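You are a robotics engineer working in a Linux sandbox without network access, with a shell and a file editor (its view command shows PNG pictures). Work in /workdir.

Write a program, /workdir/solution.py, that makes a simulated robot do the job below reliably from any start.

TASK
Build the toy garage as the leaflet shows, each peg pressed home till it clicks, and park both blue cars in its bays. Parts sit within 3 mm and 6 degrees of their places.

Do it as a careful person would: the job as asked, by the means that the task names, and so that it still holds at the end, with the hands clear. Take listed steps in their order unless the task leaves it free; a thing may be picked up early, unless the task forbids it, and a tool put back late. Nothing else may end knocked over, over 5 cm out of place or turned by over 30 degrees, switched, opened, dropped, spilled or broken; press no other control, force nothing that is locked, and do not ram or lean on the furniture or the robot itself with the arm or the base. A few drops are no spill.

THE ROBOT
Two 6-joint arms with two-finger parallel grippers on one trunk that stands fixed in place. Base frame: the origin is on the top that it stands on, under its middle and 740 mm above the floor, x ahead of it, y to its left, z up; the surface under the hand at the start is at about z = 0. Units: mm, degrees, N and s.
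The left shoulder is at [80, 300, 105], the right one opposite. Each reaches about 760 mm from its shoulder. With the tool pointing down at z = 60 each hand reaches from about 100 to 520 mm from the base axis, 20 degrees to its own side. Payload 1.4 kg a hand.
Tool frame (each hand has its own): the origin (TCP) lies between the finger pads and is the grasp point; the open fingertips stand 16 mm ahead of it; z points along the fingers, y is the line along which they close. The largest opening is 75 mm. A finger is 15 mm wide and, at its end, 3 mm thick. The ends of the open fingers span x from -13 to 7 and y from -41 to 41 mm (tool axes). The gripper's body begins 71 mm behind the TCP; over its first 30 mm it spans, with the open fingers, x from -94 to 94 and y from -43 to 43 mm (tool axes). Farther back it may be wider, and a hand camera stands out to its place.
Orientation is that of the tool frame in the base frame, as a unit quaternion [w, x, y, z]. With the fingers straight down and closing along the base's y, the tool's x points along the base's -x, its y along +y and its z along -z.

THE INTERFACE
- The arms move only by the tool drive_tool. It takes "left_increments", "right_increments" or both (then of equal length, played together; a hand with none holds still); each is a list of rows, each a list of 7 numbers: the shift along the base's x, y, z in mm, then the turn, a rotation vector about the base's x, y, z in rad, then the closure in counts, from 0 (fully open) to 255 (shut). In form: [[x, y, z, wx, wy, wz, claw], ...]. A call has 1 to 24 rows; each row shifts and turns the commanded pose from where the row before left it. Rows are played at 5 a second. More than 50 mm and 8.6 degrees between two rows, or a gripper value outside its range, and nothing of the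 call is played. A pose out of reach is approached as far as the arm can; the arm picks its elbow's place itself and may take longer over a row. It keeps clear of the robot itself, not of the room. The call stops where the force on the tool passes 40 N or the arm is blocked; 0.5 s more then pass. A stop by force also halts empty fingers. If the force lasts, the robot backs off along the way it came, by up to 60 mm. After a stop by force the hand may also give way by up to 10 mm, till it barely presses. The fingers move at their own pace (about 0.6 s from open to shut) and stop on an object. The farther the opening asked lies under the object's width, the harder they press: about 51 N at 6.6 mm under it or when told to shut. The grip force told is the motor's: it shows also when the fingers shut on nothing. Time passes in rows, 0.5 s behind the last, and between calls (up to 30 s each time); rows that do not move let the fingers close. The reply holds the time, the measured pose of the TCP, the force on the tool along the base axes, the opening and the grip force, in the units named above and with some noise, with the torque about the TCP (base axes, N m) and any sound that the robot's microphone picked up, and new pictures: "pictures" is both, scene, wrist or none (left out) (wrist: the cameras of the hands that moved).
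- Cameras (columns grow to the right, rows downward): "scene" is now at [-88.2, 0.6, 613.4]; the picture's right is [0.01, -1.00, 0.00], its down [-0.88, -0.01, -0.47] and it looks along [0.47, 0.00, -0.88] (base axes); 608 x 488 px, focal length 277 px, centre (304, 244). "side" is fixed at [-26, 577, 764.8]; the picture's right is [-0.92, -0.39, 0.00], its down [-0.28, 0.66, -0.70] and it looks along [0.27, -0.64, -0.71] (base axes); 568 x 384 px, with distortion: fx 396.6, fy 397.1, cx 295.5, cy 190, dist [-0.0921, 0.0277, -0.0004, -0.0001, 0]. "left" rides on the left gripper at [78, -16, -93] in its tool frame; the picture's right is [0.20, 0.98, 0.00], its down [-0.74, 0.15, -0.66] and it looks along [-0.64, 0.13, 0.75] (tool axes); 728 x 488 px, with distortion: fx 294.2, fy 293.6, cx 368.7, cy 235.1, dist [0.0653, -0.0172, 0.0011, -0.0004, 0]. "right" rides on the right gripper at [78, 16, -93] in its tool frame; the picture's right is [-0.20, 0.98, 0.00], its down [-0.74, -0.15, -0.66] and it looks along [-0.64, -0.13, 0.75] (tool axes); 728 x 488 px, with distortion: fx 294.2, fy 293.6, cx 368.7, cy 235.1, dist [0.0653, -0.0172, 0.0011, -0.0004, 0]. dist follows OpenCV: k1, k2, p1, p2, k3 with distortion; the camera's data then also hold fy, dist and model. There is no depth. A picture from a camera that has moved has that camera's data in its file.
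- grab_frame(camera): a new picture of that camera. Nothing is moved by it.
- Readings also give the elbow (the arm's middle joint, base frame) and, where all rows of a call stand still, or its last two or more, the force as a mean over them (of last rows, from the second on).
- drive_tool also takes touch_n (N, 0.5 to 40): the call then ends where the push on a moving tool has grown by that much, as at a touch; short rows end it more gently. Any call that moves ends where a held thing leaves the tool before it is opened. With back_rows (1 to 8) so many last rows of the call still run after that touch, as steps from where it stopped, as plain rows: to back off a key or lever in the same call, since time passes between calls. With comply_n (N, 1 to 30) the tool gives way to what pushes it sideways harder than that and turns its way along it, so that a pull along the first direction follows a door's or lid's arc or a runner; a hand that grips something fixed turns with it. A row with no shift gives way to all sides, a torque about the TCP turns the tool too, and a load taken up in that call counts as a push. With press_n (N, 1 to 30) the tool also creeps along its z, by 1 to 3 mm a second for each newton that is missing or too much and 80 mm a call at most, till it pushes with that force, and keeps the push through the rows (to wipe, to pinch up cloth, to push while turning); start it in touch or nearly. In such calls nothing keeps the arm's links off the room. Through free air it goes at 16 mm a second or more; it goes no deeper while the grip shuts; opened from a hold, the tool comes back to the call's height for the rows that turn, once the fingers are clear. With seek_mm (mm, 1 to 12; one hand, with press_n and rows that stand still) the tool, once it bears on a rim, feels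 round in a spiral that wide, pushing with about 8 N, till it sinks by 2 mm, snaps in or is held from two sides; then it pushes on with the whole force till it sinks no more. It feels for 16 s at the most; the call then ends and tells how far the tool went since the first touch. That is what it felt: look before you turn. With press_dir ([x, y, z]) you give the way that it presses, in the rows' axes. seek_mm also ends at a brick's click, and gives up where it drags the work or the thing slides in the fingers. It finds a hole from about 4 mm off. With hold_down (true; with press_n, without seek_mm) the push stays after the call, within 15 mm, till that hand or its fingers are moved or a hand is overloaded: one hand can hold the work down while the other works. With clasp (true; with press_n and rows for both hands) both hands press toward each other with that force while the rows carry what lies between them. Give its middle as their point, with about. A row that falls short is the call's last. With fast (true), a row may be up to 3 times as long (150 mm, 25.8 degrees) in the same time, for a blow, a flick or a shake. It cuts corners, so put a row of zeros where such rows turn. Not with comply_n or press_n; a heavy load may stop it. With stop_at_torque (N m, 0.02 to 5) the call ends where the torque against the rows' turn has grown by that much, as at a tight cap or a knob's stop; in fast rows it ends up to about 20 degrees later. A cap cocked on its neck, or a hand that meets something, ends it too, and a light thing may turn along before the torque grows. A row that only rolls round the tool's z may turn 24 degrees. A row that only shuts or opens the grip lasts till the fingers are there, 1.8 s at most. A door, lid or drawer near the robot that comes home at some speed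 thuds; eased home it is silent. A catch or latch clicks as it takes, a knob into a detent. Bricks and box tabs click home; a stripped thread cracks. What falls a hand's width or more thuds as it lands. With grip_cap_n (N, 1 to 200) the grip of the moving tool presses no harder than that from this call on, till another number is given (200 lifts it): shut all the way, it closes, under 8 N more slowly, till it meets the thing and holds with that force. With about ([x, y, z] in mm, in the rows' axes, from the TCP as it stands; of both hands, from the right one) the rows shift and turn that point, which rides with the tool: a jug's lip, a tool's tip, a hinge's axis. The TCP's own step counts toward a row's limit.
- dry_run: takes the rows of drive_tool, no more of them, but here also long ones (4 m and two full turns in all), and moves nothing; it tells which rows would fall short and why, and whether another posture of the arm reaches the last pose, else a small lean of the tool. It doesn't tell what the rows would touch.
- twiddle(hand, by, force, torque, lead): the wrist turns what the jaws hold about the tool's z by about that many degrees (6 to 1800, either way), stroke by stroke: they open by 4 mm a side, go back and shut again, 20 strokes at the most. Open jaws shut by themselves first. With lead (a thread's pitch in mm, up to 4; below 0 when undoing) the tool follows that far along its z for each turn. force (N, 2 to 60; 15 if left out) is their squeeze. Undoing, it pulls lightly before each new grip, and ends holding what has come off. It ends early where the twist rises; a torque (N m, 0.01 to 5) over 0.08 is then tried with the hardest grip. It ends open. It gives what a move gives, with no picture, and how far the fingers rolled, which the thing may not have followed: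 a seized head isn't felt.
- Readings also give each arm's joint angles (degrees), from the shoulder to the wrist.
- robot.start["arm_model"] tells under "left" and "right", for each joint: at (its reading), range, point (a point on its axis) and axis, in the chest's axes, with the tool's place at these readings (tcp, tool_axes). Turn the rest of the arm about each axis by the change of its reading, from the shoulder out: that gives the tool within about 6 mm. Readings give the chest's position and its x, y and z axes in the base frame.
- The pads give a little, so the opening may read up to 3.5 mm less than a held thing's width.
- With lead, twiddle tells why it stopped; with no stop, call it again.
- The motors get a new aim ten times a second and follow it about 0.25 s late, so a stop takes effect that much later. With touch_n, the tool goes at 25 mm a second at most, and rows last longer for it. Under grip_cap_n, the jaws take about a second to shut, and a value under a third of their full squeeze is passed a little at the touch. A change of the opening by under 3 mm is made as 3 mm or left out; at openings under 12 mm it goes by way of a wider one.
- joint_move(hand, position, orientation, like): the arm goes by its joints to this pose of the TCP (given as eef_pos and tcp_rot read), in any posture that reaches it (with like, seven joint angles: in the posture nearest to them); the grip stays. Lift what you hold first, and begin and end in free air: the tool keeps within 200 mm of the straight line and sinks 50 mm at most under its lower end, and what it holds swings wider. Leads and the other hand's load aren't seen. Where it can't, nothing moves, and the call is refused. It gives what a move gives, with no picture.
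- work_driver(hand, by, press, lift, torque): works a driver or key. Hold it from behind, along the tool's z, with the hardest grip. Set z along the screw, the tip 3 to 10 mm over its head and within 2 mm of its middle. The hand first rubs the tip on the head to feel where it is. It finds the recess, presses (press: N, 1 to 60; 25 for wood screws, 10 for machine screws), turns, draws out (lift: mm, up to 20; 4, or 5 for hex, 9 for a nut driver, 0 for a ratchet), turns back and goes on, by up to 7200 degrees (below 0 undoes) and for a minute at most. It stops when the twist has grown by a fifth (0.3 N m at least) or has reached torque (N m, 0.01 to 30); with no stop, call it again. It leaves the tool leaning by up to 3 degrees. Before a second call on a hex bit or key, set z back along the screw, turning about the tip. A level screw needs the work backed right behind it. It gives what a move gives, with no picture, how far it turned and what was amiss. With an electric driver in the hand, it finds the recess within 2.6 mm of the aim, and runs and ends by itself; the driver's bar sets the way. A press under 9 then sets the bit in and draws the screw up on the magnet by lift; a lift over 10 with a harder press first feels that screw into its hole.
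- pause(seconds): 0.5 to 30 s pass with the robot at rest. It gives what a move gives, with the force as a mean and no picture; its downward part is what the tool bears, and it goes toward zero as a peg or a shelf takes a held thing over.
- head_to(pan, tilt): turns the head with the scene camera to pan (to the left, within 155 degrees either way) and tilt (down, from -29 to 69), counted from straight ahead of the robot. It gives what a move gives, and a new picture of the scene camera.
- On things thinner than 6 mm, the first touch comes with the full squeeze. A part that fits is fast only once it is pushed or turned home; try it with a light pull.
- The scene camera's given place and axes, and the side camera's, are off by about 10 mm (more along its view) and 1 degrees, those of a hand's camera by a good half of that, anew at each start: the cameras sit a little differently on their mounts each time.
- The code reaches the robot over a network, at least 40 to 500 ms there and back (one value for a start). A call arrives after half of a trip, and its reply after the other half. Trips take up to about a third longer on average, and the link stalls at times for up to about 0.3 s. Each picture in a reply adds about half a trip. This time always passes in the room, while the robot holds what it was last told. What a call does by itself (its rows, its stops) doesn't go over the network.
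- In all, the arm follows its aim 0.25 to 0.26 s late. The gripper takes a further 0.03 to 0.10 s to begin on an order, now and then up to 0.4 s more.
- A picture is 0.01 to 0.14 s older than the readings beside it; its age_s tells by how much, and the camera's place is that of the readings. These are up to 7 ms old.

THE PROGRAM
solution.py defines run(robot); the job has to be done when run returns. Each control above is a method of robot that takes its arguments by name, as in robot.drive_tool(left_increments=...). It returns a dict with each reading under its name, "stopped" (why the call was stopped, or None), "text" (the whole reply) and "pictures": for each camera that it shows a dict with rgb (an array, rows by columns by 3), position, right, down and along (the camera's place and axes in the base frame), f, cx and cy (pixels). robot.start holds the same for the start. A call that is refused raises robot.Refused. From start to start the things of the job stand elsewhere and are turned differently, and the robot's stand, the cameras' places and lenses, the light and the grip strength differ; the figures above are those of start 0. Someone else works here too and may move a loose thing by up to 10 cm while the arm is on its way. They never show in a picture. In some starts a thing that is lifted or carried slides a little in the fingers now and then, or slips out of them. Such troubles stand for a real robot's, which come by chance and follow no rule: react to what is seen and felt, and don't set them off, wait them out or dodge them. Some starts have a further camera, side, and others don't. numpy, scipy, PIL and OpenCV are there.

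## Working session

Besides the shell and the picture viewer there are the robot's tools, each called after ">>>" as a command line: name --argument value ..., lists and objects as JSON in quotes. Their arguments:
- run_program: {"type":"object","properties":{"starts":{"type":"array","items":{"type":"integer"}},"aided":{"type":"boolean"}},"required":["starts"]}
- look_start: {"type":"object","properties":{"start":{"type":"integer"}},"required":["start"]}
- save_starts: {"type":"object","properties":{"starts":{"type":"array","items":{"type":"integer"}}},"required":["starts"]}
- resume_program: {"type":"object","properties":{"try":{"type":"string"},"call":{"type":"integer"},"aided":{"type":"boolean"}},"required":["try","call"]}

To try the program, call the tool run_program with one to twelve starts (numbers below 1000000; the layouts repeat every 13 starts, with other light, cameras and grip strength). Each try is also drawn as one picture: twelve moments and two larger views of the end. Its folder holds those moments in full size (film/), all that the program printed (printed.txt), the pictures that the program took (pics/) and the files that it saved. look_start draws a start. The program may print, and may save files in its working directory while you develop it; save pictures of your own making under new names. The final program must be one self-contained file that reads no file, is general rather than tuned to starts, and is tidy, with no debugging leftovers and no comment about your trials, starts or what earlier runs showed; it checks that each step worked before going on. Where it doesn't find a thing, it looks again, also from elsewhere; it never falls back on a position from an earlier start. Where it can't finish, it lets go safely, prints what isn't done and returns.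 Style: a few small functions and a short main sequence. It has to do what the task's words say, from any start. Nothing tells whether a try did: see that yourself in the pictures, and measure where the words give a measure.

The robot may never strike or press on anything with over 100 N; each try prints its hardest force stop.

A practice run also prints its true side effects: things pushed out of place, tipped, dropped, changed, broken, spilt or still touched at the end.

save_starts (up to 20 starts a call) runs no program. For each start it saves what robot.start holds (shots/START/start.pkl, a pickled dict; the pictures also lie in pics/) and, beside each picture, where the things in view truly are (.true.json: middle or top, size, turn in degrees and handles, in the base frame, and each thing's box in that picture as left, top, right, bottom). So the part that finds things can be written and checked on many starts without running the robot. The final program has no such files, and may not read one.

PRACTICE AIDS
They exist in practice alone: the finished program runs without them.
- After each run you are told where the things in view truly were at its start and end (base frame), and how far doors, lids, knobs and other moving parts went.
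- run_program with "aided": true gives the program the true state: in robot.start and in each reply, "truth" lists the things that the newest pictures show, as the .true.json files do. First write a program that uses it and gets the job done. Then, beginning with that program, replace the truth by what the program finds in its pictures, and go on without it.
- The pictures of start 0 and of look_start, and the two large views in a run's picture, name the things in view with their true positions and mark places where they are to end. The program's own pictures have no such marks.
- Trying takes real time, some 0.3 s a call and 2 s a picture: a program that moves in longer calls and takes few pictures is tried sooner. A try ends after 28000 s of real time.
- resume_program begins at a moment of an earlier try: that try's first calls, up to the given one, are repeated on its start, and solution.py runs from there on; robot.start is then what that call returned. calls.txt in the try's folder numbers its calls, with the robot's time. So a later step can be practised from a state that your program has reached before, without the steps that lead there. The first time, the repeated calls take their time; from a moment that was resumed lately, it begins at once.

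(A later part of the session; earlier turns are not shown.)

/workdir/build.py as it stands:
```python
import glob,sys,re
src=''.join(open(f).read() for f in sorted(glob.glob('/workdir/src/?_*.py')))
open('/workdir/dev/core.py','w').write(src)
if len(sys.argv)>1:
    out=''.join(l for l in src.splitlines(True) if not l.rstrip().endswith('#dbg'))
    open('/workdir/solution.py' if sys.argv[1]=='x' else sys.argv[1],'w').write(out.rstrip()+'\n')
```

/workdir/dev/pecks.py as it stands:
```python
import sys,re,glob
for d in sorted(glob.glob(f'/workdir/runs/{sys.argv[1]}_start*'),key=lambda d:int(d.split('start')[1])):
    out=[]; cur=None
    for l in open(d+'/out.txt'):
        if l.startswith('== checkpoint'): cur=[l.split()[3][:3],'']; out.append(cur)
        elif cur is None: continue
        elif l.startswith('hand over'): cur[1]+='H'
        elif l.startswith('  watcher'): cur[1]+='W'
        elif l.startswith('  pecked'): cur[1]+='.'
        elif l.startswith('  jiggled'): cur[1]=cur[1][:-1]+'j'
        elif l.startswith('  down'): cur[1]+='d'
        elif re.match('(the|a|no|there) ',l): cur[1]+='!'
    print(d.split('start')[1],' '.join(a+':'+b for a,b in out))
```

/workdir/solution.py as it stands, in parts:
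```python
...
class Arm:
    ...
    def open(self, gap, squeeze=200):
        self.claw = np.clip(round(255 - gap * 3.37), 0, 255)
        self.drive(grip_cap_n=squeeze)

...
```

```bash
cd /workdir && cat src/h_survey.py && sed -n 1,247p src/e_find.py
```

```text
# ---------------------------------------------------------------- looking round

def distant_views(robot):
    """Pictures of the table, one at a time: by the head's camera, turned this way and that, and by the side camera."""
    yield View(robot.grab_frame(camera='scene')['pictures']['scene'])
    for pan in (0, 35, -35):
        yield View(robot.head_to(pan=pan, tilt=62)['pictures']['scene'])
    if 'side' in robot.start['pictures']:
        yield View(robot.grab_frame(camera='side')['pictures']['side'])


def find_base(bench):
    """Finds the base roughly: in the first picture that shows it clearly, or else in the one that shows it best."""
    best, base = 0.4, None
    for view in distant_views(bench.robot):
        found = candidates([view], BASE, (60, -480), (560, 480), 0)
        if found and found[0][0] > best:
            best, base = found[0]
            right_way_round([view], base)
        if best > 0.6:
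            break
    if not base:
        raise Trouble('the base is not to be seen')
    base.place = raised(base.place, -base.place[Z, 3])
    return base


def look_at(bench, arm, targets, earlier=(), floor=90):
    """Takes a picture of each target that the arm can look at, each from a posture unlike the earlier ones."""
    views = []
    for target in targets:
        postures, costs = bench.outlooks(arm, target, floor)
        if len(postures):
            known = np.array([arm.parked] + [view.q for view in [*earlier, *views] if view.arm is arm])
            change = postures[:, None] - known
            novelty = np.hypot(norm(change / [90, 60, 60, 60, 35, 130]), change[..., 1:4].sum(-1) / 25).min(1)
            effort = abs(postures - arm.lagging).sum(1) / 600
            bench.travel(arm, postures[(costs + effort - 2 * np.minimum(novelty, 1.3)).argmin()], floor)
            views.append(bench.look(arm))
    return views


def tour(bench):
    """Pictures of the base and of the table to both sides of it."""
    views, middle = [], bench.middle
    for arm in bench.arms:
        on_base = apply(bench.base.pose, [(-70, 0, 14), (0, 40, 14), (70, 0, 14), (0, -40, 14)])
        beside = [(x, middle + y * arm.side, 30) for x, y in ((250, 220), (220, 370), (420, 360), (430, 240))]
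        across = [(x, middle - 250 * arm.side, 20) for x in (410, 260) if arm.side * middle > 100]
        bench.travel(bench.other(arm), bench.other(arm).parked, 90)
        views += look_at(bench, arm, [*across[::-1], *on_base, *beside])
    return views


KIT = {BASE: 1, DECK: 1, RAMP: 1, PILLAR: 4, CAR: 2, SIGN: 1, RAIL: 2, PUMP: 2, LAMP: 2}
LOOSE = np.array([5, 5, 2.5, 1.5, 1.5, 5])
FALLEN = np.array([5, 5, 5, 6, 6, 6])
FLAT = np.array([15, 15, 0.01, 0.01, 0.01, 2])


def missing(bench):
    counts = {shape: count - sum(part.shape is shape for part in bench.parts) for shape, count in KIT.items()}
    return {shape: count for shape, count in counts.items() if count > 0}


def clash(part, other):
    """Whether the two would be in each other."""
    inner = part.shape.points - part.shape.outward * part.shape.depth[:, None]
    return (other.shape.solids.distance(apply(inv(other.pose) @ part.pose, inner)) < 0.5).mean() > 0.1


def floors_at(bench, shape, low, high):
    """The heights at which a part of that kind may rest between two corners."""
    plates = [part for part in bench.parts if part.shape in (BASE, DECK) and shape not in (BASE, DECK)
              and (abs(part.centre[:2] - (low + high) / 2) < (high - low) / 2 + 100).all()]
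    return [2, *[14] * (shape is DECK), *[apply(part.pose, part.shape.key)[Z] + 1.5 for part in plates]]


def spot(bench, views, shape, low, high, floors, witnesses=2, least=0.66, fallen=False):
    """Adds to the bench those missing parts of a kind that enough views bear out. Returns the doubtful ones."""
    options, doubtful = [], []
    for floor in floors:
        found = candidates(views, shape, low, high, floor, bench.parts, 2 * missing(bench)[shape] + 3)
        for k, (score, part) in enumerate(found + leaning(views, found if fallen else [])):
            if score > 0.3:
                near = copies(facing(views, part))
                if shape in (BASE, DECK):
                    right_way_round(near, part)
                if k >= len(found):
                    adjust(near, {part: FALLEN}, bench.parts, (9, 6, 4))
                share, _ = adjust(near, {part: LOOSE}, bench.parts, slack=2 * SLACK)[part]
                sightings = [Sighting(view, part, bench.parts, 2) for view in near]
                clear = sum(s.count > 30 and s.hits > least * s.count for s in sightings)
                odd = 0.1 * (k >= len(found)) + max(-3 - part.lowest, 0) / 20
                colours = coverage(near, part) + (livery(near, part) if shape is CAR else 0)
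                options.append((score + share + 2 * colours - odd, score, share, clear, part))
                part.quality = (*options[-1][:4], coverage(near, part))  #dbg
    for merit, score, share, clear, part in sorted(options, key=first, reverse=True):
        if shape in missing(bench) and not any(clash(part, other) for other in bench.parts + doubtful):
            if clear >= witnesses and share > least and merit > 2.3 * least:
                bench.parts.append(part)
            elif clear and score > 0.4:
                doubtful.append(part)
    return doubtful if shape in missing(bench) else []


def spot_trays(bench, views, low, high):
    """Adds the trays to the bench, so that the fingers keep off their rims."""
    cells = np.mgrid[low[X]:high[X]:2, low[Y]:high[Y]:2, 9:10].transpose(1, 2, 3, 0)
    tinted, seen = votes(views, BROWN, cells.reshape(-1, 3))
    brown = cv2.morphologyEx(np.uint8(tinted / seen > 0.55).reshape(cells.shape[:2]), cv2.MORPH_OPEN, np.ones((2, 2)))
    for blob in cv2.findContours(cv2.dilate(brown, np.ones((7, 7))), cv2.RETR_EXTERNAL, cv2.CHAIN_APPROX_SIMPLE)[0]:
        middle, sides, angle = cv2.minAreaRect(np.float32(low + 2 * blob[:, 0, ::-1] - 1))
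        frame, options = shift(*middle) @ turn(Z, angle + 90 * (sides[0] < sides[1])), []
        for shape in TRAYS:
            spare = np.sort(sides)[::-1] - 12 - shape.size[:2]
            for corner in np.array(block(*spare, 0, 0)[::2]) if abs(spare - 20).max() < 45 else ():
                part = Part(shape, frame @ shift(*corner))
                options.append((adjust(copies(views), {part: FLAT}, bench.parts, (6, 3, 2), slack=FIXED)[part][0], part))
        if options:
            bench.parts.append(max(options, key=lambda pair: pair[0])[1])
            dbg('  tray', six(bench.parts[-1].place), np.round([o[0] for o in options], 2))  #dbg


def calibrate(bench, views):
    """Finds the arms' errors, first from the base alone, then also from the parts to both sides of it."""
    base = bench.base
    for arm in bench.arms:
        find_camera(arm, [view for view in views if view.arm is arm])
    whole = [view for view in views if view.shows(apply(base.pose, BASE.points)).mean() > 0.55
             and norm(view.pose[:3, 3] - base.centre) < 420]
    whole = [view for view in whole if align(view, [base], [15, 15, 15, 2, 2, 3]) > 0.55]
    if any(sum(view.arm is arm for view in whole) < 2 for arm in bench.arms):
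        raise Trouble("the hands' cameras do not show the base")
    adjust(whole, {base: FLAT}, (), (8, 5, 3, 2), bench.arms)
    for view in views:
        view.place(view.slack)
    for shape, floor in ((DECK, 14), (PILLAR, 2), (CAR, 2), (RAIL, 2)):
        spot(bench, views, shape, base.centre[:2] - 480, base.centre[:2] + 480, [floor], 1, 0.55)
    refine(bench, views, (8, 6, 4, 3, 2))
    for view in views:  # one that has caught on to a wrong edge would lead the others astray
        locate(view, dict.fromkeys(in_sight(view, bench.parts), FIXED), bench.parts, True)
    refine(bench, views, (3, 3, 2, 2))
    bench.parts = [base]


def refine(bench, views, reaches):
    adjust(views, {part: FLAT if part is bench.base else LOOSE for part in bench.parts}, bench.parts, reaches, bench.arms)


def search(bench, views, near, doubtful=()):
    """Looks round, starting near that point, till the whole kit is known."""
    middle = bench.middle
    cells = np.mgrid[-20:500:40, middle - 460:middle + 461:40, 15:16].reshape(3, -1).T
    looks, visited = sum(view.covers(cells) for view in views) + np.zeros(len(cells)), [np.full(3, 9e3)]
    for _ in range(30):
        if missing(bench):
            hints = [part.centre for part in doubtful if (norm(np.array(visited) - part.centre) < 25).sum() < 2]
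            target = hints[0] if hints else cells[(norm(cells - near) + 250 * looks).argmin()]
            visited.append(target)
            looks += norm(cells - target) < 50
            seen = look_anywhere(bench, target, views)
            dbg('  search', target, len(seen), {s.name: n for s, n in missing(bench).items()}, len(doubtful))  #dbg
            if seen:
                views += seen
                looks += seen[0].covers(cells)
                low, high = target[:2] - 170, target[:2] + 170
                doubtful = [part for part in doubtful if part.shape in missing(bench) and norm(part.centre - target) > 100]
                for shape in missing(bench):
                    doubtful += spot(bench, views, shape, low, high, floors_at(bench, shape, low, high), fallen=True)
                del views[:-24]
    bench.fence(max(440, *[part.centre[X] + 20 for part in bench.parts]))


def look_anywhere(bench, target, earlier, floor=90):
    """A picture of the target by the nearer arm that can look at it, with an empty hand if possible."""
    for arm in sorted(bench.arms, key=lambda arm: (bool(arm.load), abs(norm(arm.foot[:2, 3] - target[:2]) - 220))):
        if len(bench.outlooks(arm, target, floor)[0]) > 3:
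            bench.park(bench.other(arm))
            return look_at(bench, arm, [target], earlier[-2:], floor)
    return []


def survey(bench):
    """Finds the base, the arms' errors and all the parts."""
    for arm in bench.arms:
        arm.errors = np.zeros(18)
    bench.base = find_base(bench)
    bench.parts, bench.middle = [bench.base], bench.base.centre[Y]
    bench.fence(440)
    views = tour(bench)
    calibrate(bench, views)
    low, high, doubtful = np.array([-60, bench.middle - 520]), np.array([520, bench.middle + 480]), []
    for shape in missing(bench):
        doubtful += spot(bench, views, shape, low, high, [14 if shape is DECK else 2])
    refine(bench, views, (3, 2))
    search(bench, views, np.median([part.centre for part in bench.parts], 0), doubtful)
    refine(bench, views, (3, 2))
    spot_trays(bench, views, low, high + 20)


# ---------------------------------------------------------------- finding parts

def overlap(view, shape, poses, count, margin):
    """For poses in the camera's axes: how well the outline borders on its colours, and how much of it is in view."""
    rot, place = poses[:, :3, :3], poses[:, None, :3, 3]
    middle = apply(poses, shape.centre)
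    sight = -(middle[:, None] @ rot)[:, 0]
    k = shape.outlines[(sight @ SIGHTS.T).argmax(1), :count]
    across = np.cross(shape.along[k], unit(sight)[:, None])
    across /= np.copysign(np.maximum(norm(across), 0.2), (across * shape.outward[k]).sum(-1))[..., None]
    points, across = (v @ np.swapaxes(rot, 1, 2) for v in (shape.points[k], across))
    margin = np.maximum(margin, 1.6 * middle[:, Z:] / view.focal[0])
    inner = view.index(points + place - across * np.minimum(margin, shape.depth[k])[..., None])
    outer = view.index(points + place + across * margin[..., None])
    fit = view.colours[(shape.colour[k], *inner)] / 255 * (1 - view.colours[(shape.colour[k], *outer)] / 400)
    weight = (view.free[inner] > middle[:, Z:]) * (200 / np.maximum(norm(middle), 200)[:, None]) ** 2 / count
    return np.array([(fit * weight).sum(1), weight.sum(1)])


def match(views, shape, poses, count, margin):
    """How well the shape fits the views in each of these poses (0 to 1)."""
    sums, keys = np.zeros((2, len(poses))), apply(poses, shape.key)
    for view in views:
        k = np.flatnonzero(view.covers(keys) if count < 50 else np.ones(len(poses)))
        for some in np.array_split(k, len(k) * count // 60000 + 1) if len(k) else ():
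            sums[:, some] += overlap(view, shape, inv(view.pose) @ poses[some], count, margin)
    return sums[0] / (sums[1] + 0.02)


def coverage(views, part):
    """How well the part's main colour fills its silhouette without spilling over it (0 to 1)."""
    both, either = 0, 1
    for view in views:
        pose, inside = view.sees(part), np.zeros(view.free.shape, np.uint8)
        for corners in part.shape.tinted:
            pixels = np.clip(view.pixel(apply(pose, corners)), -3000, 3000)
            cv2.fillConvexPoly(inside, cv2.convexHull(np.int32(pixels.round())), 1)
        depth = apply(pose, part.shape.centre)[Z]
        near = cv2.distanceTransform(1 - inside, cv2.DIST_L2, 3) * depth < 0.3 * part.shape.radius * view.focal[0]
        near &= view.free > depth
        tint, inside = view.colours[part.shape.tint][near] / 255, inside[near]
        both, either = both + tint @ inside, either + np.maximum(tint, inside).sum()
    return both / either


def copies(views):
    return [copy.copy(view) for view in views]


def facing(views, part, most=4):
    """The views that show the part best."""
    points = apply(part.pose, part.shape.points[:40])
    merits = [view.shows(points).mean() / norm(view.pose[:3, 3] - part.centre) ** 2 for view in views]
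    return [views[k] for k in np.argsort(merits)[::-1][:most] if merits[k] > 0.1 * max(merits)]


def climb(score, spread, margins, count=120):
    """The twist of about that spread with the best score(twists as poses, margin), by ever narrower sampling."""
    rng, mean, scatter = np.random.default_rng(0), np.zeros(6), np.diag(np.square(spread))
    for margin in margins:
        tries = rng.multivariate_normal(mean, scatter, count)
        tries[0] = mean
        best = tries[np.argsort(-score(twist(tries), margin))[:count // 8]]
        mean, scatter = best.mean(0), 0.25 * scatter + 0.75 * np.cov(best.T)
    return mean


def align(view, parts, spread):
    """Corrects a view's pose roughly, by the parts that it shows. Returns how well they fit then."""
    pivot = shift(*np.mean([part.centre for part in parts], 0))

    def score(moves, margin):
        fit, seen = sum(overlap(view, p.shape, inv(pivot @ moves @ inv(pivot) @ view.pose) @ p.pose, 160 // len(parts),
                                margin) * p.shape.radius for p in parts)
        return fit / (seen + 3)

    move = twist(climb(score, spread, np.geomspace(max(spread[X], 2), 1.5, 14), 320))
    fit = score(move[None], 1.5)[0]
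    slack = inv(view.arm.frames(view.q)[-1]) @ pivot @ move @ inv(pivot) @ view.tool
    view.place(np.r_[slack[:3, 3], rotvec(slack)])
    return fit


def in_sight(view, parts):
    return [part for part in parts if view.shows(apply(part.pose, part.shape.points[:60])).mean() > 0.1]


def locate(view, doubts, others, rough):
    """Fits a view and the parts in doubt to each other, from several beginnings. Returns what the best fit has found."""
    solid = [part for part in doubts if part.shape not in TRAYS] or list(doubts)
    start, places, fits = np.array(view.slack, float), [part.place for part in doubts], []

    def restore(slack, fitted):
        view.place(slack)
        for part, place in zip(doubts, fitted):
            part.place = place

    def fit(slack, reaches, spread=None):
        restore(slack, places)
        if spread:
            align(view, solid, spread)
        found = adjust([view], doubts, others, reaches, slack=ASTRAY)
        close, sought = sum(Sighting(view, part, others, 2).closeness for part in solid)
        merit = (close - norm(view.slack / ASTRAY) ** 2 / 6) / (sought + 1)
        fits.append((merit, found, view.slack, [part.place for part in doubts]))

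    if not doubts:
        return {}
    fit(start, (6, 4, 2.5, 2))
    fit(start, (20, 14, 9, 6, 4, 2.5, 2))
    if rough:
        fit(start, (12, 8, 5, 3, 2), [5, 5, 5, 1, 1, 1])
    for nearer in (-6, 6):
        fit(max(fits, key=first)[2] + np.r_[nearer * view.arm.camera[:3, Z], 0, 0, 0], (14, 9, 6, 4, 2.5, 2))
    _, found, slack, fitted = max(fits, key=first)
    restore(slack, fitted)
    return found


def snap(views, part, spread, margin, effort=1):
    """A copy of the part, moved roughly onto its colours in the views, with how well it fits there."""
    views, pivot = facing(views, part), shift(*part.centre)
    local = inv(pivot) @ part.pose
    move = climb(lambda moves, width: match(views, part.shape, pivot @ moves @ local, 80, width),
                 spread, np.geomspace(margin, 1.2, 7 * effort), 56 * effort ** 2)
    pose = pivot @ twist(move) @ local
    return match(views, part.shape, pose[None], 160, 1.2)[0], Part(part.shape, pose)


def guesses(views, part, spread):
    """A few unlike places near a part's present one, where it fits its colours best."""
    pivot, frame = shift(*apply(part.place, part.shape.centre)), part.pose @ inv(part.place)
    moves = np.random.default_rng(0).normal(size=(2500, 6)) * 2 * spread * (spread >= 3)
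    places = pivot @ twist(moves) @ inv(pivot) @ part.place
    for count, margin in ((50, 2), (160, 1.2)):
        places = places[np.argsort(-match(views, part.shape, frame @ places, count, margin))[:300]]
    for _ in range(3):
        if len(places):
            yield places[0]
            places = places[distance_between(part.shape, places[0], places) > 5]


def refit(views, part, place, doubts, others, reaches):
    """A copy of the part, fitted from that place on, with how much of its edges is found and how much was sought."""
    trial = copy.copy(part)
    trial.place = place
    adjust(copies(views), {trial: doubts}, others, reaches, slack=FIXED)
    return trial, *sum(Sighting(view, trial, others, 2).closeness for view in views)


CAR_INSIDE = np.array([p for p in np.mgrid[-30:31:4, -10:11:5, 7:24:4].reshape(3, -1).T if CAR.solids.distance(p) < -1])
CAR_FLIPS = [EYE, *shift([0, 10]) @ turn(Z, 180), shift(0, 0, 21) @ turn(X, 180), shift(0, 0, 21) @ turn(Y, 180)]


def livery(views, car):
    """How well a car's roof, windows and body show where they should (0 to 1)."""
    agreeing, seen = 0, 10
    for view in views:
        pose = view.sees(car)
        points, colours = apply(pose, CAR_INSIDE), CAR.tints[CAR.solids.entries(CAR_INSIDE, inv(pose)[:3, 3]).argmin(1)]
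        shown = view.free[view.index(points)] > abs(points[:, Z])
        agreeing, seen = agreeing + view.colours[(colours, *view.index(points))] / 255 @ shown, seen + shown.sum()
    return agreeing / seen


def mistaken(views, car, others):
    """Whether a car clearly fits better back to front or on its roof, which leave its outline nearly as it is."""
    fits = [refit(views, car, car.place @ flip, np.repeat([2.5, 1], 3), others, (5, 3, 2)) for flip in CAR_FLIPS]
    merits = [found / max(sought, 25) + livery(views, trial) for trial, found, sought in fits]
    dbg('      flips', np.round(merits, 2))  #dbg
    return max(merits) > merits[0] + 0.12


def track(views, part, doubts, spread, others):
    """Fits a part where it was, or nearby if it clearly fits better there. Returns how well it fits (0 to 1)."""
    others, fits = [other for other in others if other is not part], []
    for place, reaches in [(part.place, (3, 2, 2)), (part.place, (8, 5, 3, 2)),
                           *[(place, (6, 4, 2, 2)) for place in guesses(views, part, spread)]]:
        trial, found, sought = refit(views, part, place, spread if fits else doubts, others, reaches)
        fits.append((found / max(sought, 25) - 0.07 * bool(fits), found / sought if sought > 12 else 1, trial.place))
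    dbg('      track', part.shape.name, np.round([f[0] for f in fits], 2), six(max(fits, key=lambda fit: fit[0])[2] @ inv(part.place)))  #dbg
    _, fit, part.place = max(fits, key=first)
    return 0 if part.shape is CAR and mistaken(views, part, others) else fit


def votes(views, colour, points):
    """How many views show that colour at each of the points, and how many show it at all."""
    tinted, seen = np.zeros(len(points)), np.full(len(points), 0.1)
    for view in views:
        shown = view.covers(points)
        tinted += view.colours[colour][view.index(apply(inv(view.pose), points))] / 255 * shown
        seen += shown
    return tinted, seen


def candidates(views, shape, low, high, floor, taken=(), most=6):
    """The likeliest parts of a kind at that height between two corners (x, y), so many for each way it can rest."""
    step, found = max(2.5, shape.radius / 14), []
    cells = np.mgrid[low[X]:high[X]:step, low[Y]:high[Y]:step, floor:floor + 1].reshape(3, -1).T
    for rest in shape.rests:
        keys = cells + apply(rest, shape.key)
        tinted, seen = votes(views, shape.tint, keys)
        k = np.flatnonzero(tinted / seen > 0.5)
        for part in taken:
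            k = k[part.shape.solids.distance(apply(inv(part.pose), keys[k])) > 2]
        k = k[np.argsort(-(tinted / (seen + 1))[k])[:2500]]
        upright = abs(rest[Z, Z]) > 0.999
        yaws = np.arange(0, 360 / (len(shape.turns) if upright else 1), np.clip(350 / shape.radius, 4, 12))
        poses = (shift(*cells[k].T)[:, None] @ turn(Z, yaws) @ rest).reshape(-1, 4, 4)
        for count, kept in ((10, 3000), (40, 500)):
            poses = poses[np.argsort(-match(views, shape, poses, count, step))[:kept]] if len(poses) else poses
        for _ in range(most):
            if len(poses):
                found.append(snap(views, Part(shape, poses[0]), [step, step, step * 0.7, 0, 0, 5], step))
                poses = poses[distance_between(shape, poses[0], poses) > 3 * step + 2]
    return sorted(found, key=first, reverse=True)


def leaning(views, found):
    """Other poses for parts that were found lying flat: after a fall they may lean on an edge."""
    others = []
    for count, scale in ((None, 1), (4, 0.5)):
        for score, part in sorted(found + others, key=first, reverse=True)[:count]:
            if score > 0.15:
                reach = scale * part.shape.radius / 8
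                others.append(snap(views, part, np.r_[[reach] * 3, scale * np.array([15, 15, 10])], 1.15 * reach, 2))
    return others


def right_way_round(views, part):
    """Turns a plate that looks nearly alike both ways so that its pegs and paint lie where the views show them."""
    def agreement(pose):
        total, spots = 0, apply(pose, part.shape.middles)
        for view in views:
            shades = view.colours[(slice(None), *view.index(apply(inv(view.pose), spots)))] / 255
            shades[GREY] = 1 - shades[part.shape.tint]
            total += ((shades[part.shape.tints, range(len(spots))] - 0.5) * view.shows(spots) * part.shape.stakes).sum()
        return total

    part.place = max(part.place, part.place @ turn(Z, 180), key=agreement)


def distance_between(shape, pose, others):
    """How far a corner of the part moves at most from the pose to the others, as far as one can tell."""
    return np.min([norm(apply(others, shape.box) - apply(pose @ same, shape.box)).max(-1) for same in shape.turns], 0)
```

```bash
cd /workdir && python build.py x && grep -c dbg solution.py; python -c "
import ast,sys;ast.parse(open('solution.py').read());print('ok')"; wc -l solution.py; head -30 solution.py; cp solution.py tmp/final_044.py; rm -rf tmp/src_044; cp -r src tmp/src_044; df -h /workdir | tail -1; du -sh runs
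```

```text
0
ok
2193 solution.py
"""Builds the toy garage as its leaflet shows, with two soft arms and their hand cameras."""
import copy

import cv2
import numpy as np
from scipy.spatial import ConvexHull
from scipy.spatial.transform import Rotation

X, Y, Z = 0, 1, 2
EYE = np.eye(4)


class Trouble(Exception):
    """A step did not work out."""


class Barred(Trouble):
    """An arm would fall short on a way, and so has not set out on it."""


class Gone(Trouble):
    """A part is not where or how it was taken to be, and has to be looked for again."""

    def __init__(self, part, sign='is not where it was'):
        super().__init__(f'a {part.shape.name} {sign}')
        self.part = part


# ---------------------------------------------------------------- poses (4 x 4, mm and degrees, also in stacks)

/dev/vda        252G   16G   66G  19% /
13G	runs
```

>>> run_program --starts '[140,141,142,143,144,145,146,147,148,149]' --aided false

```text
start 140: the program ran to its end; ended at 2111 s after 1584 calls; force stops 0; side effects: none; picture: runs/044_start140/film.png
truly, at the start (base frame, mm): garage base middle [333.0, 193.0, 12.0], turned 86.0 degrees; parking deck middle [380.0, 491.0, 25.0], turned -172.0 degrees; mini coupe middle [233.0, -36.0, 17.0], turned -136.0 degrees; mini coupe middle [68.0, -142.0, 13.0], turned 126.0 degrees; fuel pump middle [376.0, -143.0, 12.0], turned 85.0 degrees; fuel pump middle [414.0, -168.0, 12.0], turned -63.0 degrees; pillar middle [465.0, -18.0, 45.0], turned -90.0 degrees; pillar middle [465.0, -76.0, 45.0], turned -90.0 degrees; pillar middle [465.0, -134.0, 45.0], turned -90.0 degrees; pillar middle [465.0, -192.0, 45.0], turned -90.0 degrees; garage ramp middle [255.0, 489.0, 45.0], turned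 -90.0 degrees; lamp post middle [400.0, -18.0, 38.0], turned -90.0 degrees; lamp post middle [400.0, -76.0, 38.0], turned -90.0 degrees; parking sign middle [330.0, -192.0, 36.0], turned -90.0 degrees; railing middle [346.0, -15.0, 9.0], turned 157.0 degrees; railing middle [278.0, -121.0, 9.0], turned 143.0 degrees
truly, at the end (base frame, mm): garage base middle [333.0, 192.0, 12.0], turned 85.0 degrees; parking deck middle [327.0, 131.0, 95.0], turned 85.0 degrees; mini coupe middle [361.0, 128.0, 103.0], turned 86.0 degrees; mini coupe middle [294.0, 133.0, 103.0], turned 84.0 degrees; fuel pump middle [330.0, 155.0, 37.0], turned 86.0 degrees; fuel pump middle [326.0, 107.0, 37.0], turned 86.0 degrees; pillar middle [401.0, 187.0, 55.0], turned 175.0 degrees; pillar middle [265.0, 198.0, 55.0], turned -95.0 degrees; pillar middle [255.0, 76.0, 55.0], turned 175.0 degrees; pillar middle [391.0, 65.0, 55.0], turned -5.0 degrees; garage ramp middle [339.0, 268.0, 55.0], turned 85.0 degrees; lamp post middle [363.0, 66.0, 124.0], turned -95.0 degrees; lamp post middle [281.0, 73.0, 124.0], turned 175.0 degrees; parking sign middle [322.0, 69.0, 122.0], turned -95.0 degrees; railing middle [255.0, 137.0, 102.0], turned -95.0 degrees; railing middle [399.0, 125.0, 102.0], turned 85.0 degrees
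a pump is not where it was
a ramp does not go home
the left arm cannot go that way
a railing is not where it was
The garage is built and both cars are parked.

start 141: the program ran to its end; ended at 2063 s after 1439 calls; force stops 0; side effects: none; picture: runs/044_start141/film.png
truly, at the start (base frame, mm): garage base middle [265.0, -189.0, 12.0], turned 82.0 degrees; parking deck middle [400.0, 90.0, 25.0], turned -90.0 degrees; mini coupe middle [240.0, -450.0, 17.0], turned -90.0 degrees; mini coupe middle [46.0, -577.0, 13.0], turned -137.0 degrees; fuel pump middle [260.0, -362.0, 8.0], turned 91.0 degrees; fuel pump middle [362.0, -535.0, 12.0], turned 145.0 degrees; pillar middle [465.0, -418.0, 45.0], turned -90.0 degrees; pillar middle [465.0, -476.0, 45.0], turned -90.0 degrees; pillar middle [465.0, -534.0, 45.0], turned -90.0 degrees; pillar middle [465.0, -592.0, 45.0], turned -90.0 degrees; garage ramp middle [243.0, 96.0, 28.0], turned -89.0 degrees; lamp post middle [400.0, -418.0, 38.0], turned -90.0 degrees; lamp post middle [400.0, -476.0, 38.0], turned -90.0 degrees; parking sign middle [330.0, -592.0, 36.0], turned -90.0 degrees; railing middle [360.0, -440.0, 9.0], turned 100.0 degrees; railing middle [127.0, -459.0, 5.0], turned -47.0 degrees
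truly, at the end (base frame, mm): garage base middle [265.0, -187.0, 12.0], turned 82.0 degrees; parking deck middle [256.0, -248.0, 95.0], turned 83.0 degrees; mini coupe middle [223.0, -244.0, 103.0], turned 84.0 degrees; mini coupe middle [289.0, -253.0, 103.0], turned 83.0 degrees; fuel pump middle [253.0, -271.0, 37.0], turned 83.0 degrees; fuel pump middle [260.0, -224.0, 37.0], turned -98.0 degrees; pillar middle [197.0, -178.0, 55.0], turned -98.0 degrees; pillar middle [332.0, -196.0, 55.0], turned 83.0 degrees; pillar middle [316.0, -317.0, 55.0], turned 173.0 degrees; pillar middle [181.0, -299.0, 55.0], turned 82.0 degrees; garage ramp middle [275.0, -111.0, 55.0], turned 82.0 degrees; lamp post middle [207.0, -304.0, 124.0], turned -7.0 degrees; lamp post middle [289.0, -315.0, 124.0], turned -97.0 degrees; parking sign middle [248.0, -309.0, 122.0], turned -96.0 degrees; railing middle [327.0, -257.0, 102.0], turned -97.0 degrees; railing middle [185.0, -239.0, 102.0], turned 83.0 degrees
The garage is built and both cars are parked.

start 142: the program ran to its end; ended at 1422 s after 1138 calls; force stops 0; side effects: none; picture: runs/044_start142/film.png
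truly, at the start (base frame, mm): garage base middle [308.0, -191.0, 12.0], turned -149.0 degrees; parking deck middle [400.0, 90.0, 25.0], turned -90.0 degrees; mini coupe middle [240.0, -450.0, 17.0], turned -90.0 degrees; mini coupe middle [70.0, -558.0, 13.0], turned 90.0 degrees; fuel pump middle [414.0, -522.0, 12.0], turned 8.0 degrees; fuel pump middle [351.0, -556.0, 12.0], turned 98.0 degrees; pillar middle [465.0, -418.0, 45.0], turned -90.0 degrees; pillar middle [465.0, -476.0, 45.0], turned -90.0 degrees; pillar middle [465.0, -534.0, 45.0], turned -90.0 degrees; pillar middle [465.0, -592.0, 45.0], turned -90.0 degrees; garage ramp middle [255.0, 89.0, 45.0], turned -90.0 degrees; lamp post middle [400.0, -418.0, 38.0], turned -90.0 degrees; lamp post middle [400.0, -476.0, 38.0], turned -90.0 degrees; parking sign middle [330.0, -592.0, 36.0], turned -90.0 degrees; railing middle [342.0, -470.0, 16.0], turned -90.0 degrees; railing middle [227.0, -518.0, 9.0], turned -70.0 degrees
truly, at the end (base frame, mm): garage base middle [307.0, -193.0, 12.0], turned -149.0 degrees; parking deck middle [359.0, -163.0, 95.0], turned -149.0 degrees; mini coupe middle [342.0, -132.0, 103.0], turned -150.0 degrees; mini coupe middle [377.0, -190.0, 103.0], turned -149.0 degrees; fuel pump middle [339.0, -174.0, 37.0], turned -149.0 degrees; fuel pump middle [380.0, -149.0, 37.0], turned -149.0 degrees; pillar middle [342.0, -251.0, 55.0], turned -149.0 degrees; pillar middle [447.0, -189.0, 55.0], turned 121.0 degrees; pillar middle [377.0, -72.0, 55.0], turned -149.0 degrees; pillar middle [272.0, -135.0, 55.0], turned 31.0 degrees; garage ramp middle [242.0, -233.0, 55.0], turned -148.0 degrees; lamp post middle [434.0, -166.0, 124.0], turned -60.0 degrees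; lamp post middle [391.0, -96.0, 124.0], turned 31.0 degrees; parking sign middle [413.0, -131.0, 122.0], turned 31.0 degrees; railing middle [396.0, -224.0, 102.0], turned 31.0 degrees; railing middle [322.0, -101.0, 102.0], turned 31.0 degrees
The garage is built and both cars are parked.

start 143: the program ran to its end; ended at 1350 s after 1094 calls; force stops 0; side effects: none; picture: runs/044_start143/film.png
truly, at the start (base frame, mm): garage base middle [253.0, -2.0, 12.0], turned 46.0 degrees; parking deck middle [399.0, 291.0, 25.0], turned -90.0 degrees; mini coupe middle [240.0, -250.0, 17.0], turned -90.0 degrees; mini coupe middle [242.0, -386.0, 17.0], turned -132.0 degrees; fuel pump middle [361.0, -336.0, 12.0], turned -78.0 degrees; fuel pump middle [400.0, -392.0, 27.0], turned -90.0 degrees; pillar middle [465.0, -218.0, 45.0], turned -90.0 degrees; pillar middle [465.0, -276.0, 45.0], turned -90.0 degrees; pillar middle [465.0, -334.0, 45.0], turned -90.0 degrees; pillar middle [465.0, -392.0, 45.0], turned -90.0 degrees; garage ramp middle [254.0, 289.0, 45.0], turned -90.0 degrees; lamp post middle [400.0, -218.0, 38.0], turned -90.0 degrees; lamp post middle [400.0, -276.0, 38.0], turned -90.0 degrees; parking sign middle [330.0, -392.0, 36.0], turned -90.0 degrees; railing middle [328.0, -234.0, 9.0], turned 103.0 degrees; railing middle [294.0, -270.0, 16.0], turned -90.0 degrees
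truly, at the end (base frame, mm): garage base middle [252.0, -3.0, 12.0], turned 46.0 degrees; parking deck middle [210.0, -46.0, 95.0], turned 46.0 degrees; mini coupe middle [233.0, -69.0, 103.0], turned 45.0 degrees; mini coupe middle [185.0, -23.0, 103.0], turned 44.0 degrees; fuel pump middle [193.0, -63.0, 37.0], turned -134.0 degrees; fuel pump middle [226.0, -29.0, 37.0], turned -135.0 degrees; pillar middle [204.0, 45.0, 55.0], turned -45.0 degrees; pillar middle [215.0, -137.0, 55.0], turned -44.0 degrees; pillar middle [118.0, -42.0, 55.0], turned 136.0 degrees; pillar middle [301.0, -50.0, 55.0], turned -134.0 degrees; garage ramp middle [306.0, 52.0, 55.0], turned 46.0 degrees; lamp post middle [137.0, -62.0, 124.0], turned -44.0 degrees; lamp post middle [196.0, -119.0, 124.0], turned 136.0 degrees; parking sign middle [166.0, -91.0, 122.0], turned 45.0 degrees; railing middle [158.0, 4.0, 102.0], turned 45.0 degrees; railing middle [261.0, -97.0, 102.0], turned -134.0 degrees
the right arm was stopped: stopped in row 5 (right hand): the held thing left the tool; the commanded pose is now the measured one
The garage is built and both cars are parked.

start 144: the program ran to its end; ended at 1649 s after 1413 calls; force stops 0; side effects: none; picture: runs/044_start144/film.png
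truly, at the start (base frame, mm): garage base middle [321.0, 208.0, 12.0], turned -162.0 degrees; parking deck middle [386.0, 450.0, 25.0], turned -177.0 degrees; mini coupe middle [240.0, -50.0, 17.0], turned -90.0 degrees; mini coupe middle [142.0, -171.0, 13.0], turned 89.0 degrees; fuel pump middle [389.0, -128.0, 12.0], turned 115.0 degrees; fuel pump middle [380.0, 33.0, 11.0], turned -90.0 degrees; pillar middle [465.0, -18.0, 45.0], turned -90.0 degrees; pillar middle [465.0, -76.0, 45.0], turned -90.0 degrees; pillar middle [465.0, -134.0, 45.0], turned -90.0 degrees; pillar middle [465.0, -192.0, 45.0], turned -90.0 degrees; garage ramp middle [255.0, 489.0, 45.0], turned -90.0 degrees; lamp post middle [400.0, -18.0, 38.0], turned -90.0 degrees; lamp post middle [400.0, -76.0, 38.0], turned -90.0 degrees; parking sign middle [330.0, -192.0, 36.0], turned -90.0 degrees; railing middle [325.0, -41.0, 9.0], turned 12.0 degrees; railing middle [251.0, -164.0, 9.0], turned 155.0 degrees
truly, at the end (base frame, mm): garage base middle [320.0, 209.0, 12.0], turned -162.0 degrees; parking deck middle [378.0, 227.0, 95.0], turned -162.0 degrees; mini coupe middle [368.0, 258.0, 103.0], turned -162.0 degrees; mini coupe middle [388.0, 194.0, 103.0], turned -163.0 degrees; fuel pump middle [401.0, 235.0, 37.0], turned 18.0 degrees; fuel pump middle [355.0, 220.0, 37.0], turned 18.0 degrees; pillar middle [458.0, 182.0, 55.0], turned -162.0 degrees; pillar middle [415.0, 311.0, 55.0], turned -162.0 degrees; pillar middle [342.0, 144.0, 55.0], turned -72.0 degrees; pillar middle [299.0, 273.0, 55.0], turned 19.0 degrees; garage ramp middle [248.0, 184.0, 55.0], turned -161.0 degrees; lamp post middle [450.0, 207.0, 124.0], turned -72.0 degrees; lamp post middle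 [424.0, 285.0, 124.0], turned -72.0 degrees; parking sign middle [437.0, 246.0, 122.0], turned -162.0 degrees; railing middle [400.0, 159.0, 102.0], turned -162.0 degrees; railing middle [356.0, 296.0, 102.0], turned 18.0 degrees
the right arm was stopped: stopped in row 1 (right hand): the held thing left the tool; the commanded pose is now the measured one
a base is not where it was
The garage is built and both cars are parked.

start 145: the program ran to its end; ended at 1977 s after 1305 calls; force stops 0; side effects: none; picture: runs/044_start145/film.png
truly, at the start (base frame, mm): garage base middle [393.0, 190.0, 12.0], turned -98.0 degrees; parking deck middle [400.0, 490.0, 25.0], turned -90.0 degrees; mini coupe middle [240.0, -50.0, 17.0], turned -90.0 degrees; mini coupe middle [263.0, -195.0, 17.0], turned -32.0 degrees; fuel pump middle [385.0, -121.0, 12.0], turned -178.0 degrees; fuel pump middle [412.0, -214.0, 13.0], turned 94.0 degrees; pillar middle [465.0, -18.0, 45.0], turned -90.0 degrees; pillar middle [465.0, -76.0, 45.0], turned -90.0 degrees; pillar middle [465.0, -134.0, 45.0], turned -90.0 degrees; pillar middle [465.0, -192.0, 45.0], turned -90.0 degrees; garage ramp middle [252.0, 516.0, 28.0], turned -77.0 degrees; lamp post middle [400.0, -18.0, 38.0], turned -90.0 degrees; lamp post middle [400.0, -76.0, 38.0], turned -90.0 degrees; parking sign middle [330.0, -192.0, 36.0], turned -90.0 degrees; railing middle [202.0, 40.0, 5.0], turned -1.0 degrees; railing middle [220.0, -126.0, 9.0], turned 100.0 degrees
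truly, at the end (base frame, mm): garage base middle [392.0, 191.0, 12.0], turned -98.0 degrees; parking deck middle [401.0, 252.0, 95.0], turned -98.0 degrees; mini coupe middle [434.0, 247.0, 103.0], turned -99.0 degrees; mini coupe middle [368.0, 258.0, 103.0], turned -100.0 degrees; fuel pump middle [404.0, 275.0, 37.0], turned -99.0 degrees; fuel pump middle [397.0, 228.0, 37.0], turned 81.0 degrees; pillar middle [477.0, 302.0, 55.0], turned 82.0 degrees; pillar middle [459.0, 181.0, 55.0], turned -8.0 degrees; pillar middle [342.0, 322.0, 55.0], turned 81.0 degrees; pillar middle [325.0, 201.0, 55.0], turned -98.0 degrees; garage ramp middle [381.0, 115.0, 55.0], turned -98.0 degrees; lamp post middle [450.0, 307.0, 124.0], turned -8.0 degrees; lamp post middle [369.0, 319.0, 124.0], turned -9.0 degrees; parking sign middle [410.0, 313.0, 122.0], turned 81.0 degrees; railing middle [472.0, 241.0, 102.0], turned 81.0 degrees; railing middle [329.0, 262.0, 102.0], turned 82.0 degrees
The garage is built and both cars are parked.

start 146: the program ran to its end; ended at 1995 s after 1600 calls; force stops 0; side effects: none; picture: runs/044_start146/film.png
truly, at the start (base frame, mm): garage base middle [322.0, 212.0, 12.0], turned -16.0 degrees; parking deck middle [378.0, 489.0, 25.0], turned -90.0 degrees; mini coupe middle [221.0, -19.0, 17.0], turned -102.0 degrees; mini coupe middle [240.0, -155.0, 17.0], turned -90.0 degrees; fuel pump middle [391.0, -142.0, 12.0], turned -166.0 degrees; fuel pump middle [400.0, -192.0, 27.0], turned -90.0 degrees; pillar middle [465.0, -18.0, 45.0], turned -90.0 degrees; pillar middle [465.0, -76.0, 45.0], turned -90.0 degrees; pillar middle [465.0, -134.0, 45.0], turned -90.0 degrees; pillar middle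 [465.0, -192.0, 45.0], turned -90.0 degrees; garage ramp middle [233.0, 489.0, 45.0], turned -90.0 degrees; lamp post middle [400.0, -18.0, 38.0], turned -90.0 degrees; lamp post middle [400.0, -76.0, 38.0], turned -90.0 degrees; parking sign middle [330.0, -192.0, 36.0], turned -90.0 degrees; railing middle [330.0, -12.0, 9.0], turned 162.0 degrees; railing middle [295.0, -129.0, 9.0], turned 93.0 degrees
truly, at the end (base frame, mm): garage base middle [321.0, 213.0, 12.0], turned -16.0 degrees; parking deck middle [263.0, 230.0, 95.0], turned -16.0 degrees; mini coupe middle [253.0, 198.0, 103.0], turned -15.0 degrees; mini coupe middle [272.0, 263.0, 103.0], turned -17.0 degrees; fuel pump middle [286.0, 223.0, 37.0], turned 164.0 degrees; fuel pump middle [240.0, 237.0, 37.0], turned 164.0 degrees; pillar middle [341.0, 278.0, 55.0], turned -16.0 degrees; pillar middle [302.0, 148.0, 55.0], turned -16.0 degrees; pillar middle [224.0, 313.0, 55.0], turned 74.0 degrees; pillar middle [185.0, 182.0, 55.0], turned -106.0 degrees; garage ramp middle [395.0, 191.0, 55.0], turned -17.0 degrees; lamp post middle [214.0, 287.0, 124.0], turned -17.0 degrees; lamp post middle [192.0, 208.0, 124.0], turned -106.0 degrees; parking sign middle [203.0, 247.0, 122.0], turned -16.0 degrees; railing middle [283.0, 299.0, 102.0], turned -16.0 degrees; railing middle [243.0, 161.0, 102.0], turned -16.0 degrees
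the right hand has missed
The garage is built and both cars are parked.

start 147: the program ran to its end; ended at 1669 s after 1446 calls; force stops 0; side effects: none; picture: runs/044_start147/film.png
truly, at the start (base frame, mm): garage base middle [302.0, 201.0, 12.0], turned -90.0 degrees; parking deck middle [379.0, 479.0, 25.0], turned -90.0 degrees; mini coupe middle [240.0, -50.0, 17.0], turned -90.0 degrees; mini coupe middle [287.0, -126.0, 17.0], turned -93.0 degrees; fuel pump middle [363.0, -5.0, 12.0], turned 68.0 degrees; fuel pump middle [369.0, -116.0, 12.0], turned 88.0 degrees; pillar middle [465.0, -18.0, 45.0], turned -90.0 degrees; pillar middle [465.0, -76.0, 45.0], turned -90.0 degrees; pillar middle [465.0, -134.0, 45.0], turned -90.0 degrees; pillar middle [465.0, -192.0, 45.0], turned -90.0 degrees; garage ramp middle [234.0, 479.0, 45.0], turned -90.0 degrees; lamp post middle [400.0, -18.0, 38.0], turned -90.0 degrees; lamp post middle [400.0, -76.0, 38.0], turned -90.0 degrees; parking sign middle [330.0, -192.0, 36.0], turned -90.0 degrees; railing middle [335.0, -96.0, 9.0], turned 85.0 degrees; railing middle [66.0, -144.0, 5.0], turned 70.0 degrees
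truly, at the end (base frame, mm): garage base middle [301.0, 201.0, 12.0], turned -89.0 degrees; parking deck middle [301.0, 262.0, 95.0], turned -89.0 degrees; mini coupe middle [335.0, 263.0, 103.0], turned -90.0 degrees; mini coupe middle [267.0, 264.0, 103.0], turned -90.0 degrees; fuel pump middle [300.0, 286.0, 37.0], turned 90.0 degrees; fuel pump middle [301.0, 238.0, 37.0], turned -89.0 degrees; pillar middle [369.0, 201.0, 55.0], turned -180.0 degrees; pillar middle [368.0, 323.0, 55.0], turned -180.0 degrees; pillar middle [233.0, 200.0, 55.0], turned -90.0 degrees; pillar middle [232.0, 322.0, 55.0], turned -89.0 degrees; garage ramp middle [302.0, 124.0, 55.0], turned -89.0 degrees; lamp post middle [342.0, 325.0, 124.0], turned 0.0 degrees; lamp post middle [260.0, 324.0, 124.0], turned 1.0 degrees; parking sign middle [301.0, 324.0, 122.0], turned 90.0 degrees; railing middle [373.0, 263.0, 102.0], turned 90.0 degrees; railing middle [229.0, 262.0, 102.0], turned -90.0 degrees
the right hand has met something
The garage is built and both cars are parked.

start 148: the program ran to its end; ended at 1548 s after 1332 calls; force stops 0; side effects: none; picture: runs/044_start148/film.png
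truly, at the start (base frame, mm): garage base middle [311.0, 198.0, 12.0], turned -176.0 degrees; parking deck middle [384.0, 490.0, 25.0], turned 83.0 degrees; mini coupe middle [240.0, -50.0, 17.0], turned -90.0 degrees; mini coupe middle [246.0, -187.0, 17.0], turned 11.0 degrees; fuel pump middle [277.0, 41.0, 8.0], turned -106.0 degrees; fuel pump middle [315.0, -155.0, 12.0], turned -86.0 degrees; pillar middle [465.0, -18.0, 45.0], turned -90.0 degrees; pillar middle [465.0, -76.0, 45.0], turned -90.0 degrees; pillar middle [465.0, -134.0, 45.0], turned -90.0 degrees; pillar middle [465.0, -192.0, 45.0], turned -90.0 degrees; garage ramp middle [228.0, 510.0, 45.0], turned -85.0 degrees; lamp post middle [400.0, -18.0, 38.0], turned -90.0 degrees; lamp post middle [400.0, -76.0, 38.0], turned -90.0 degrees; parking sign middle [330.0, -192.0, 36.0], turned -90.0 degrees; railing middle [342.0, -70.0, 16.0], turned -90.0 degrees; railing middle [294.0, -70.0, 16.0], turned -90.0 degrees
truly, at the end (base frame, mm): garage base middle [310.0, 198.0, 12.0], turned -176.0 degrees; parking deck middle [370.0, 202.0, 95.0], turned -176.0 degrees; mini coupe middle [372.0, 169.0, 103.0], turned -175.0 degrees; mini coupe middle [367.0, 236.0, 103.0], turned -176.0 degrees; fuel pump middle [347.0, 201.0, 37.0], turned 5.0 degrees; fuel pump middle [394.0, 204.0, 37.0], turned 5.0 degrees; pillar middle [436.0, 139.0, 55.0], turned -176.0 degrees; pillar middle [426.0, 275.0, 55.0], turned -86.0 degrees; pillar middle [315.0, 130.0, 55.0], turned -176.0 degrees; pillar middle [305.0, 266.0, 55.0], turned 4.0 degrees; garage ramp middle [233.0, 192.0, 55.0], turned -176.0 degrees; lamp post middle [435.0, 166.0, 124.0], turned -176.0 degrees; lamp post middle [429.0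, 248.0, 124.0], turned -86.0 degrees; parking sign middle [432.0, 207.0, 122.0], turned -176.0 degrees; railing middle [365.0, 274.0, 102.0], turned 5.0 degrees; railing middle [375.0, 131.0, 102.0], turned 3.0 degrees
The garage is built and both cars are parked.

start 149: the program ran to its end; ended at 1495 s after 1240 calls; force stops 0; side effects: none; picture: runs/044_start149/film.png
truly, at the start (base frame, mm): garage base middle [297.0, 262.0, 12.0], turned -95.0 degrees; parking deck middle [354.0, 547.0, 25.0], turned -7.0 degrees; mini coupe middle [190.0, 0.0, 17.0], turned -90.0 degrees; mini coupe middle [0.0, -114.0, 13.0], turned 8.0 degrees; fuel pump middle [266.0, 52.0, 12.0], turned -81.0 degrees; fuel pump middle [350.0, -142.0, 27.0], turned -90.0 degrees; pillar middle [415.0, 32.0, 45.0], turned -90.0 degrees; pillar middle [415.0, -26.0, 45.0], turned -90.0 degrees; pillar middle [415.0, -84.0, 45.0], turned -90.0 degrees; pillar middle [415.0, -142.0, 45.0], turned -90.0 degrees; garage ramp middle [198.0, 586.0, 28.0], turned -87.0 degrees; lamp post middle [350.0, 32.0, 38.0], turned -90.0 degrees; lamp post middle [350.0, -26.0, 38.0], turned -90.0 degrees; parking sign middle [280.0, -142.0, 36.0], turned -90.0 degrees; railing middle [367.0, 101.0, 5.0], turned 14.0 degrees; railing middle [202.0, -107.0, 9.0], turned 114.0 degrees
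truly, at the end (base frame, mm): garage base middle [295.0, 264.0, 12.0], turned -95.0 degrees; parking deck middle [300.0, 325.0, 95.0], turned -95.0 degrees; mini coupe middle [267.0, 329.0, 103.0], turned -96.0 degrees; mini coupe middle [333.0, 322.0, 103.0], turned -95.0 degrees; fuel pump middle [298.0, 301.0, 37.0], turned -95.0 degrees; fuel pump middle [302.0, 349.0, 37.0], turned 85.0 degrees; pillar middle [373.0, 380.0, 55.0], turned 85.0 degrees; pillar middle [363.0, 258.0, 55.0], turned 85.0 degrees; pillar middle [238.0, 391.0, 55.0], turned 86.0 degrees; pillar middle [228.0, 270.0, 55.0], turned 85.0 degrees; garage ramp middle [289.0, 188.0, 55.0], turned -95.0 degrees; lamp post middle [346.0, 383.0, 124.0], turned -96.0 degrees; lamp post middle [265.0, 390.0, 124.0], turned -95.0 degrees; parking sign middle [305.0, 387.0, 122.0], turned 85.0 degrees; railing middle [228.0, 331.0, 102.0], turned -95.0 degrees; railing middle [372.0, 318.0, 102.0], turned -95.0 degrees
a pump is not where it was
The garage is built and both cars are parked.
```

```bash
cd /workdir && ls runs/044_start140 | head; ls dev | tr '\n' ' '; cat dev/mis.sh; grep -l "truly" -r runs/044_start140 --include=*.txt --include=*.json | head
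```

```text
calls.txt
film
film.png
pics
printed.txt
solution.py
__pycache__ a1.py a2.py a3.py a4.py a5.py a6.py a7.py a8.py a9.py b1.py b10.py b11.py b12.py b13.py b14.py b15.py b16.py b17.py b18.py b19.py b2.py b3.py b4.py b5.py b6.py b7.py b8.py b9.py brief.sh c1.py cam.py cars.py cb.py core.py drv.py dv.py full.py geo.py kin.py mis.sh models.py moved.py pecks.py plan.py plan2.py plot.py q1.py q2.py q3.py q4.py q5.py q6.py q7.py seg.sh sim.py t1.py t10.py t11.py t12.py t13.py t14.py t15.py t16.py t17.py t18.py t19.py t2.py t20.py t21.py t22.py t3.py t30.py t31.py t32.py t33.py t34.py t35.py t36.py t37.py t38.py t4.py t5.py t6.py t7.py t8.py t9.py t_a.py t_b.py t_c.py t_d.py t_e.py t_f.py t_g.py t_h.py t_i.py u1.py u10.py u11.py u2.py u3.py u4.py u5.py u6.py u7.py u8.py u9.py una.py w1.py w2.py w3.py w4.py w5.py w5.sh w6.py w7.py w8.py why.py y1.py y2.py y3.py y4.py y5.py y6.py y7.py z1.py z2.py z3.py z4.py z5.py z6.py z7.py z8.py z9.py #!/bin/bash
for d in /workdir/runs/$1_start*; do echo "--- ${d##*start}"; grep -v "^ \|^==\|^pick\|^seat\|^hand over\|^The garage\|^cpu" $d/out.txt | uniq -c | cut -c1-170; done
python /workdir/dev/pecks.py $1
```

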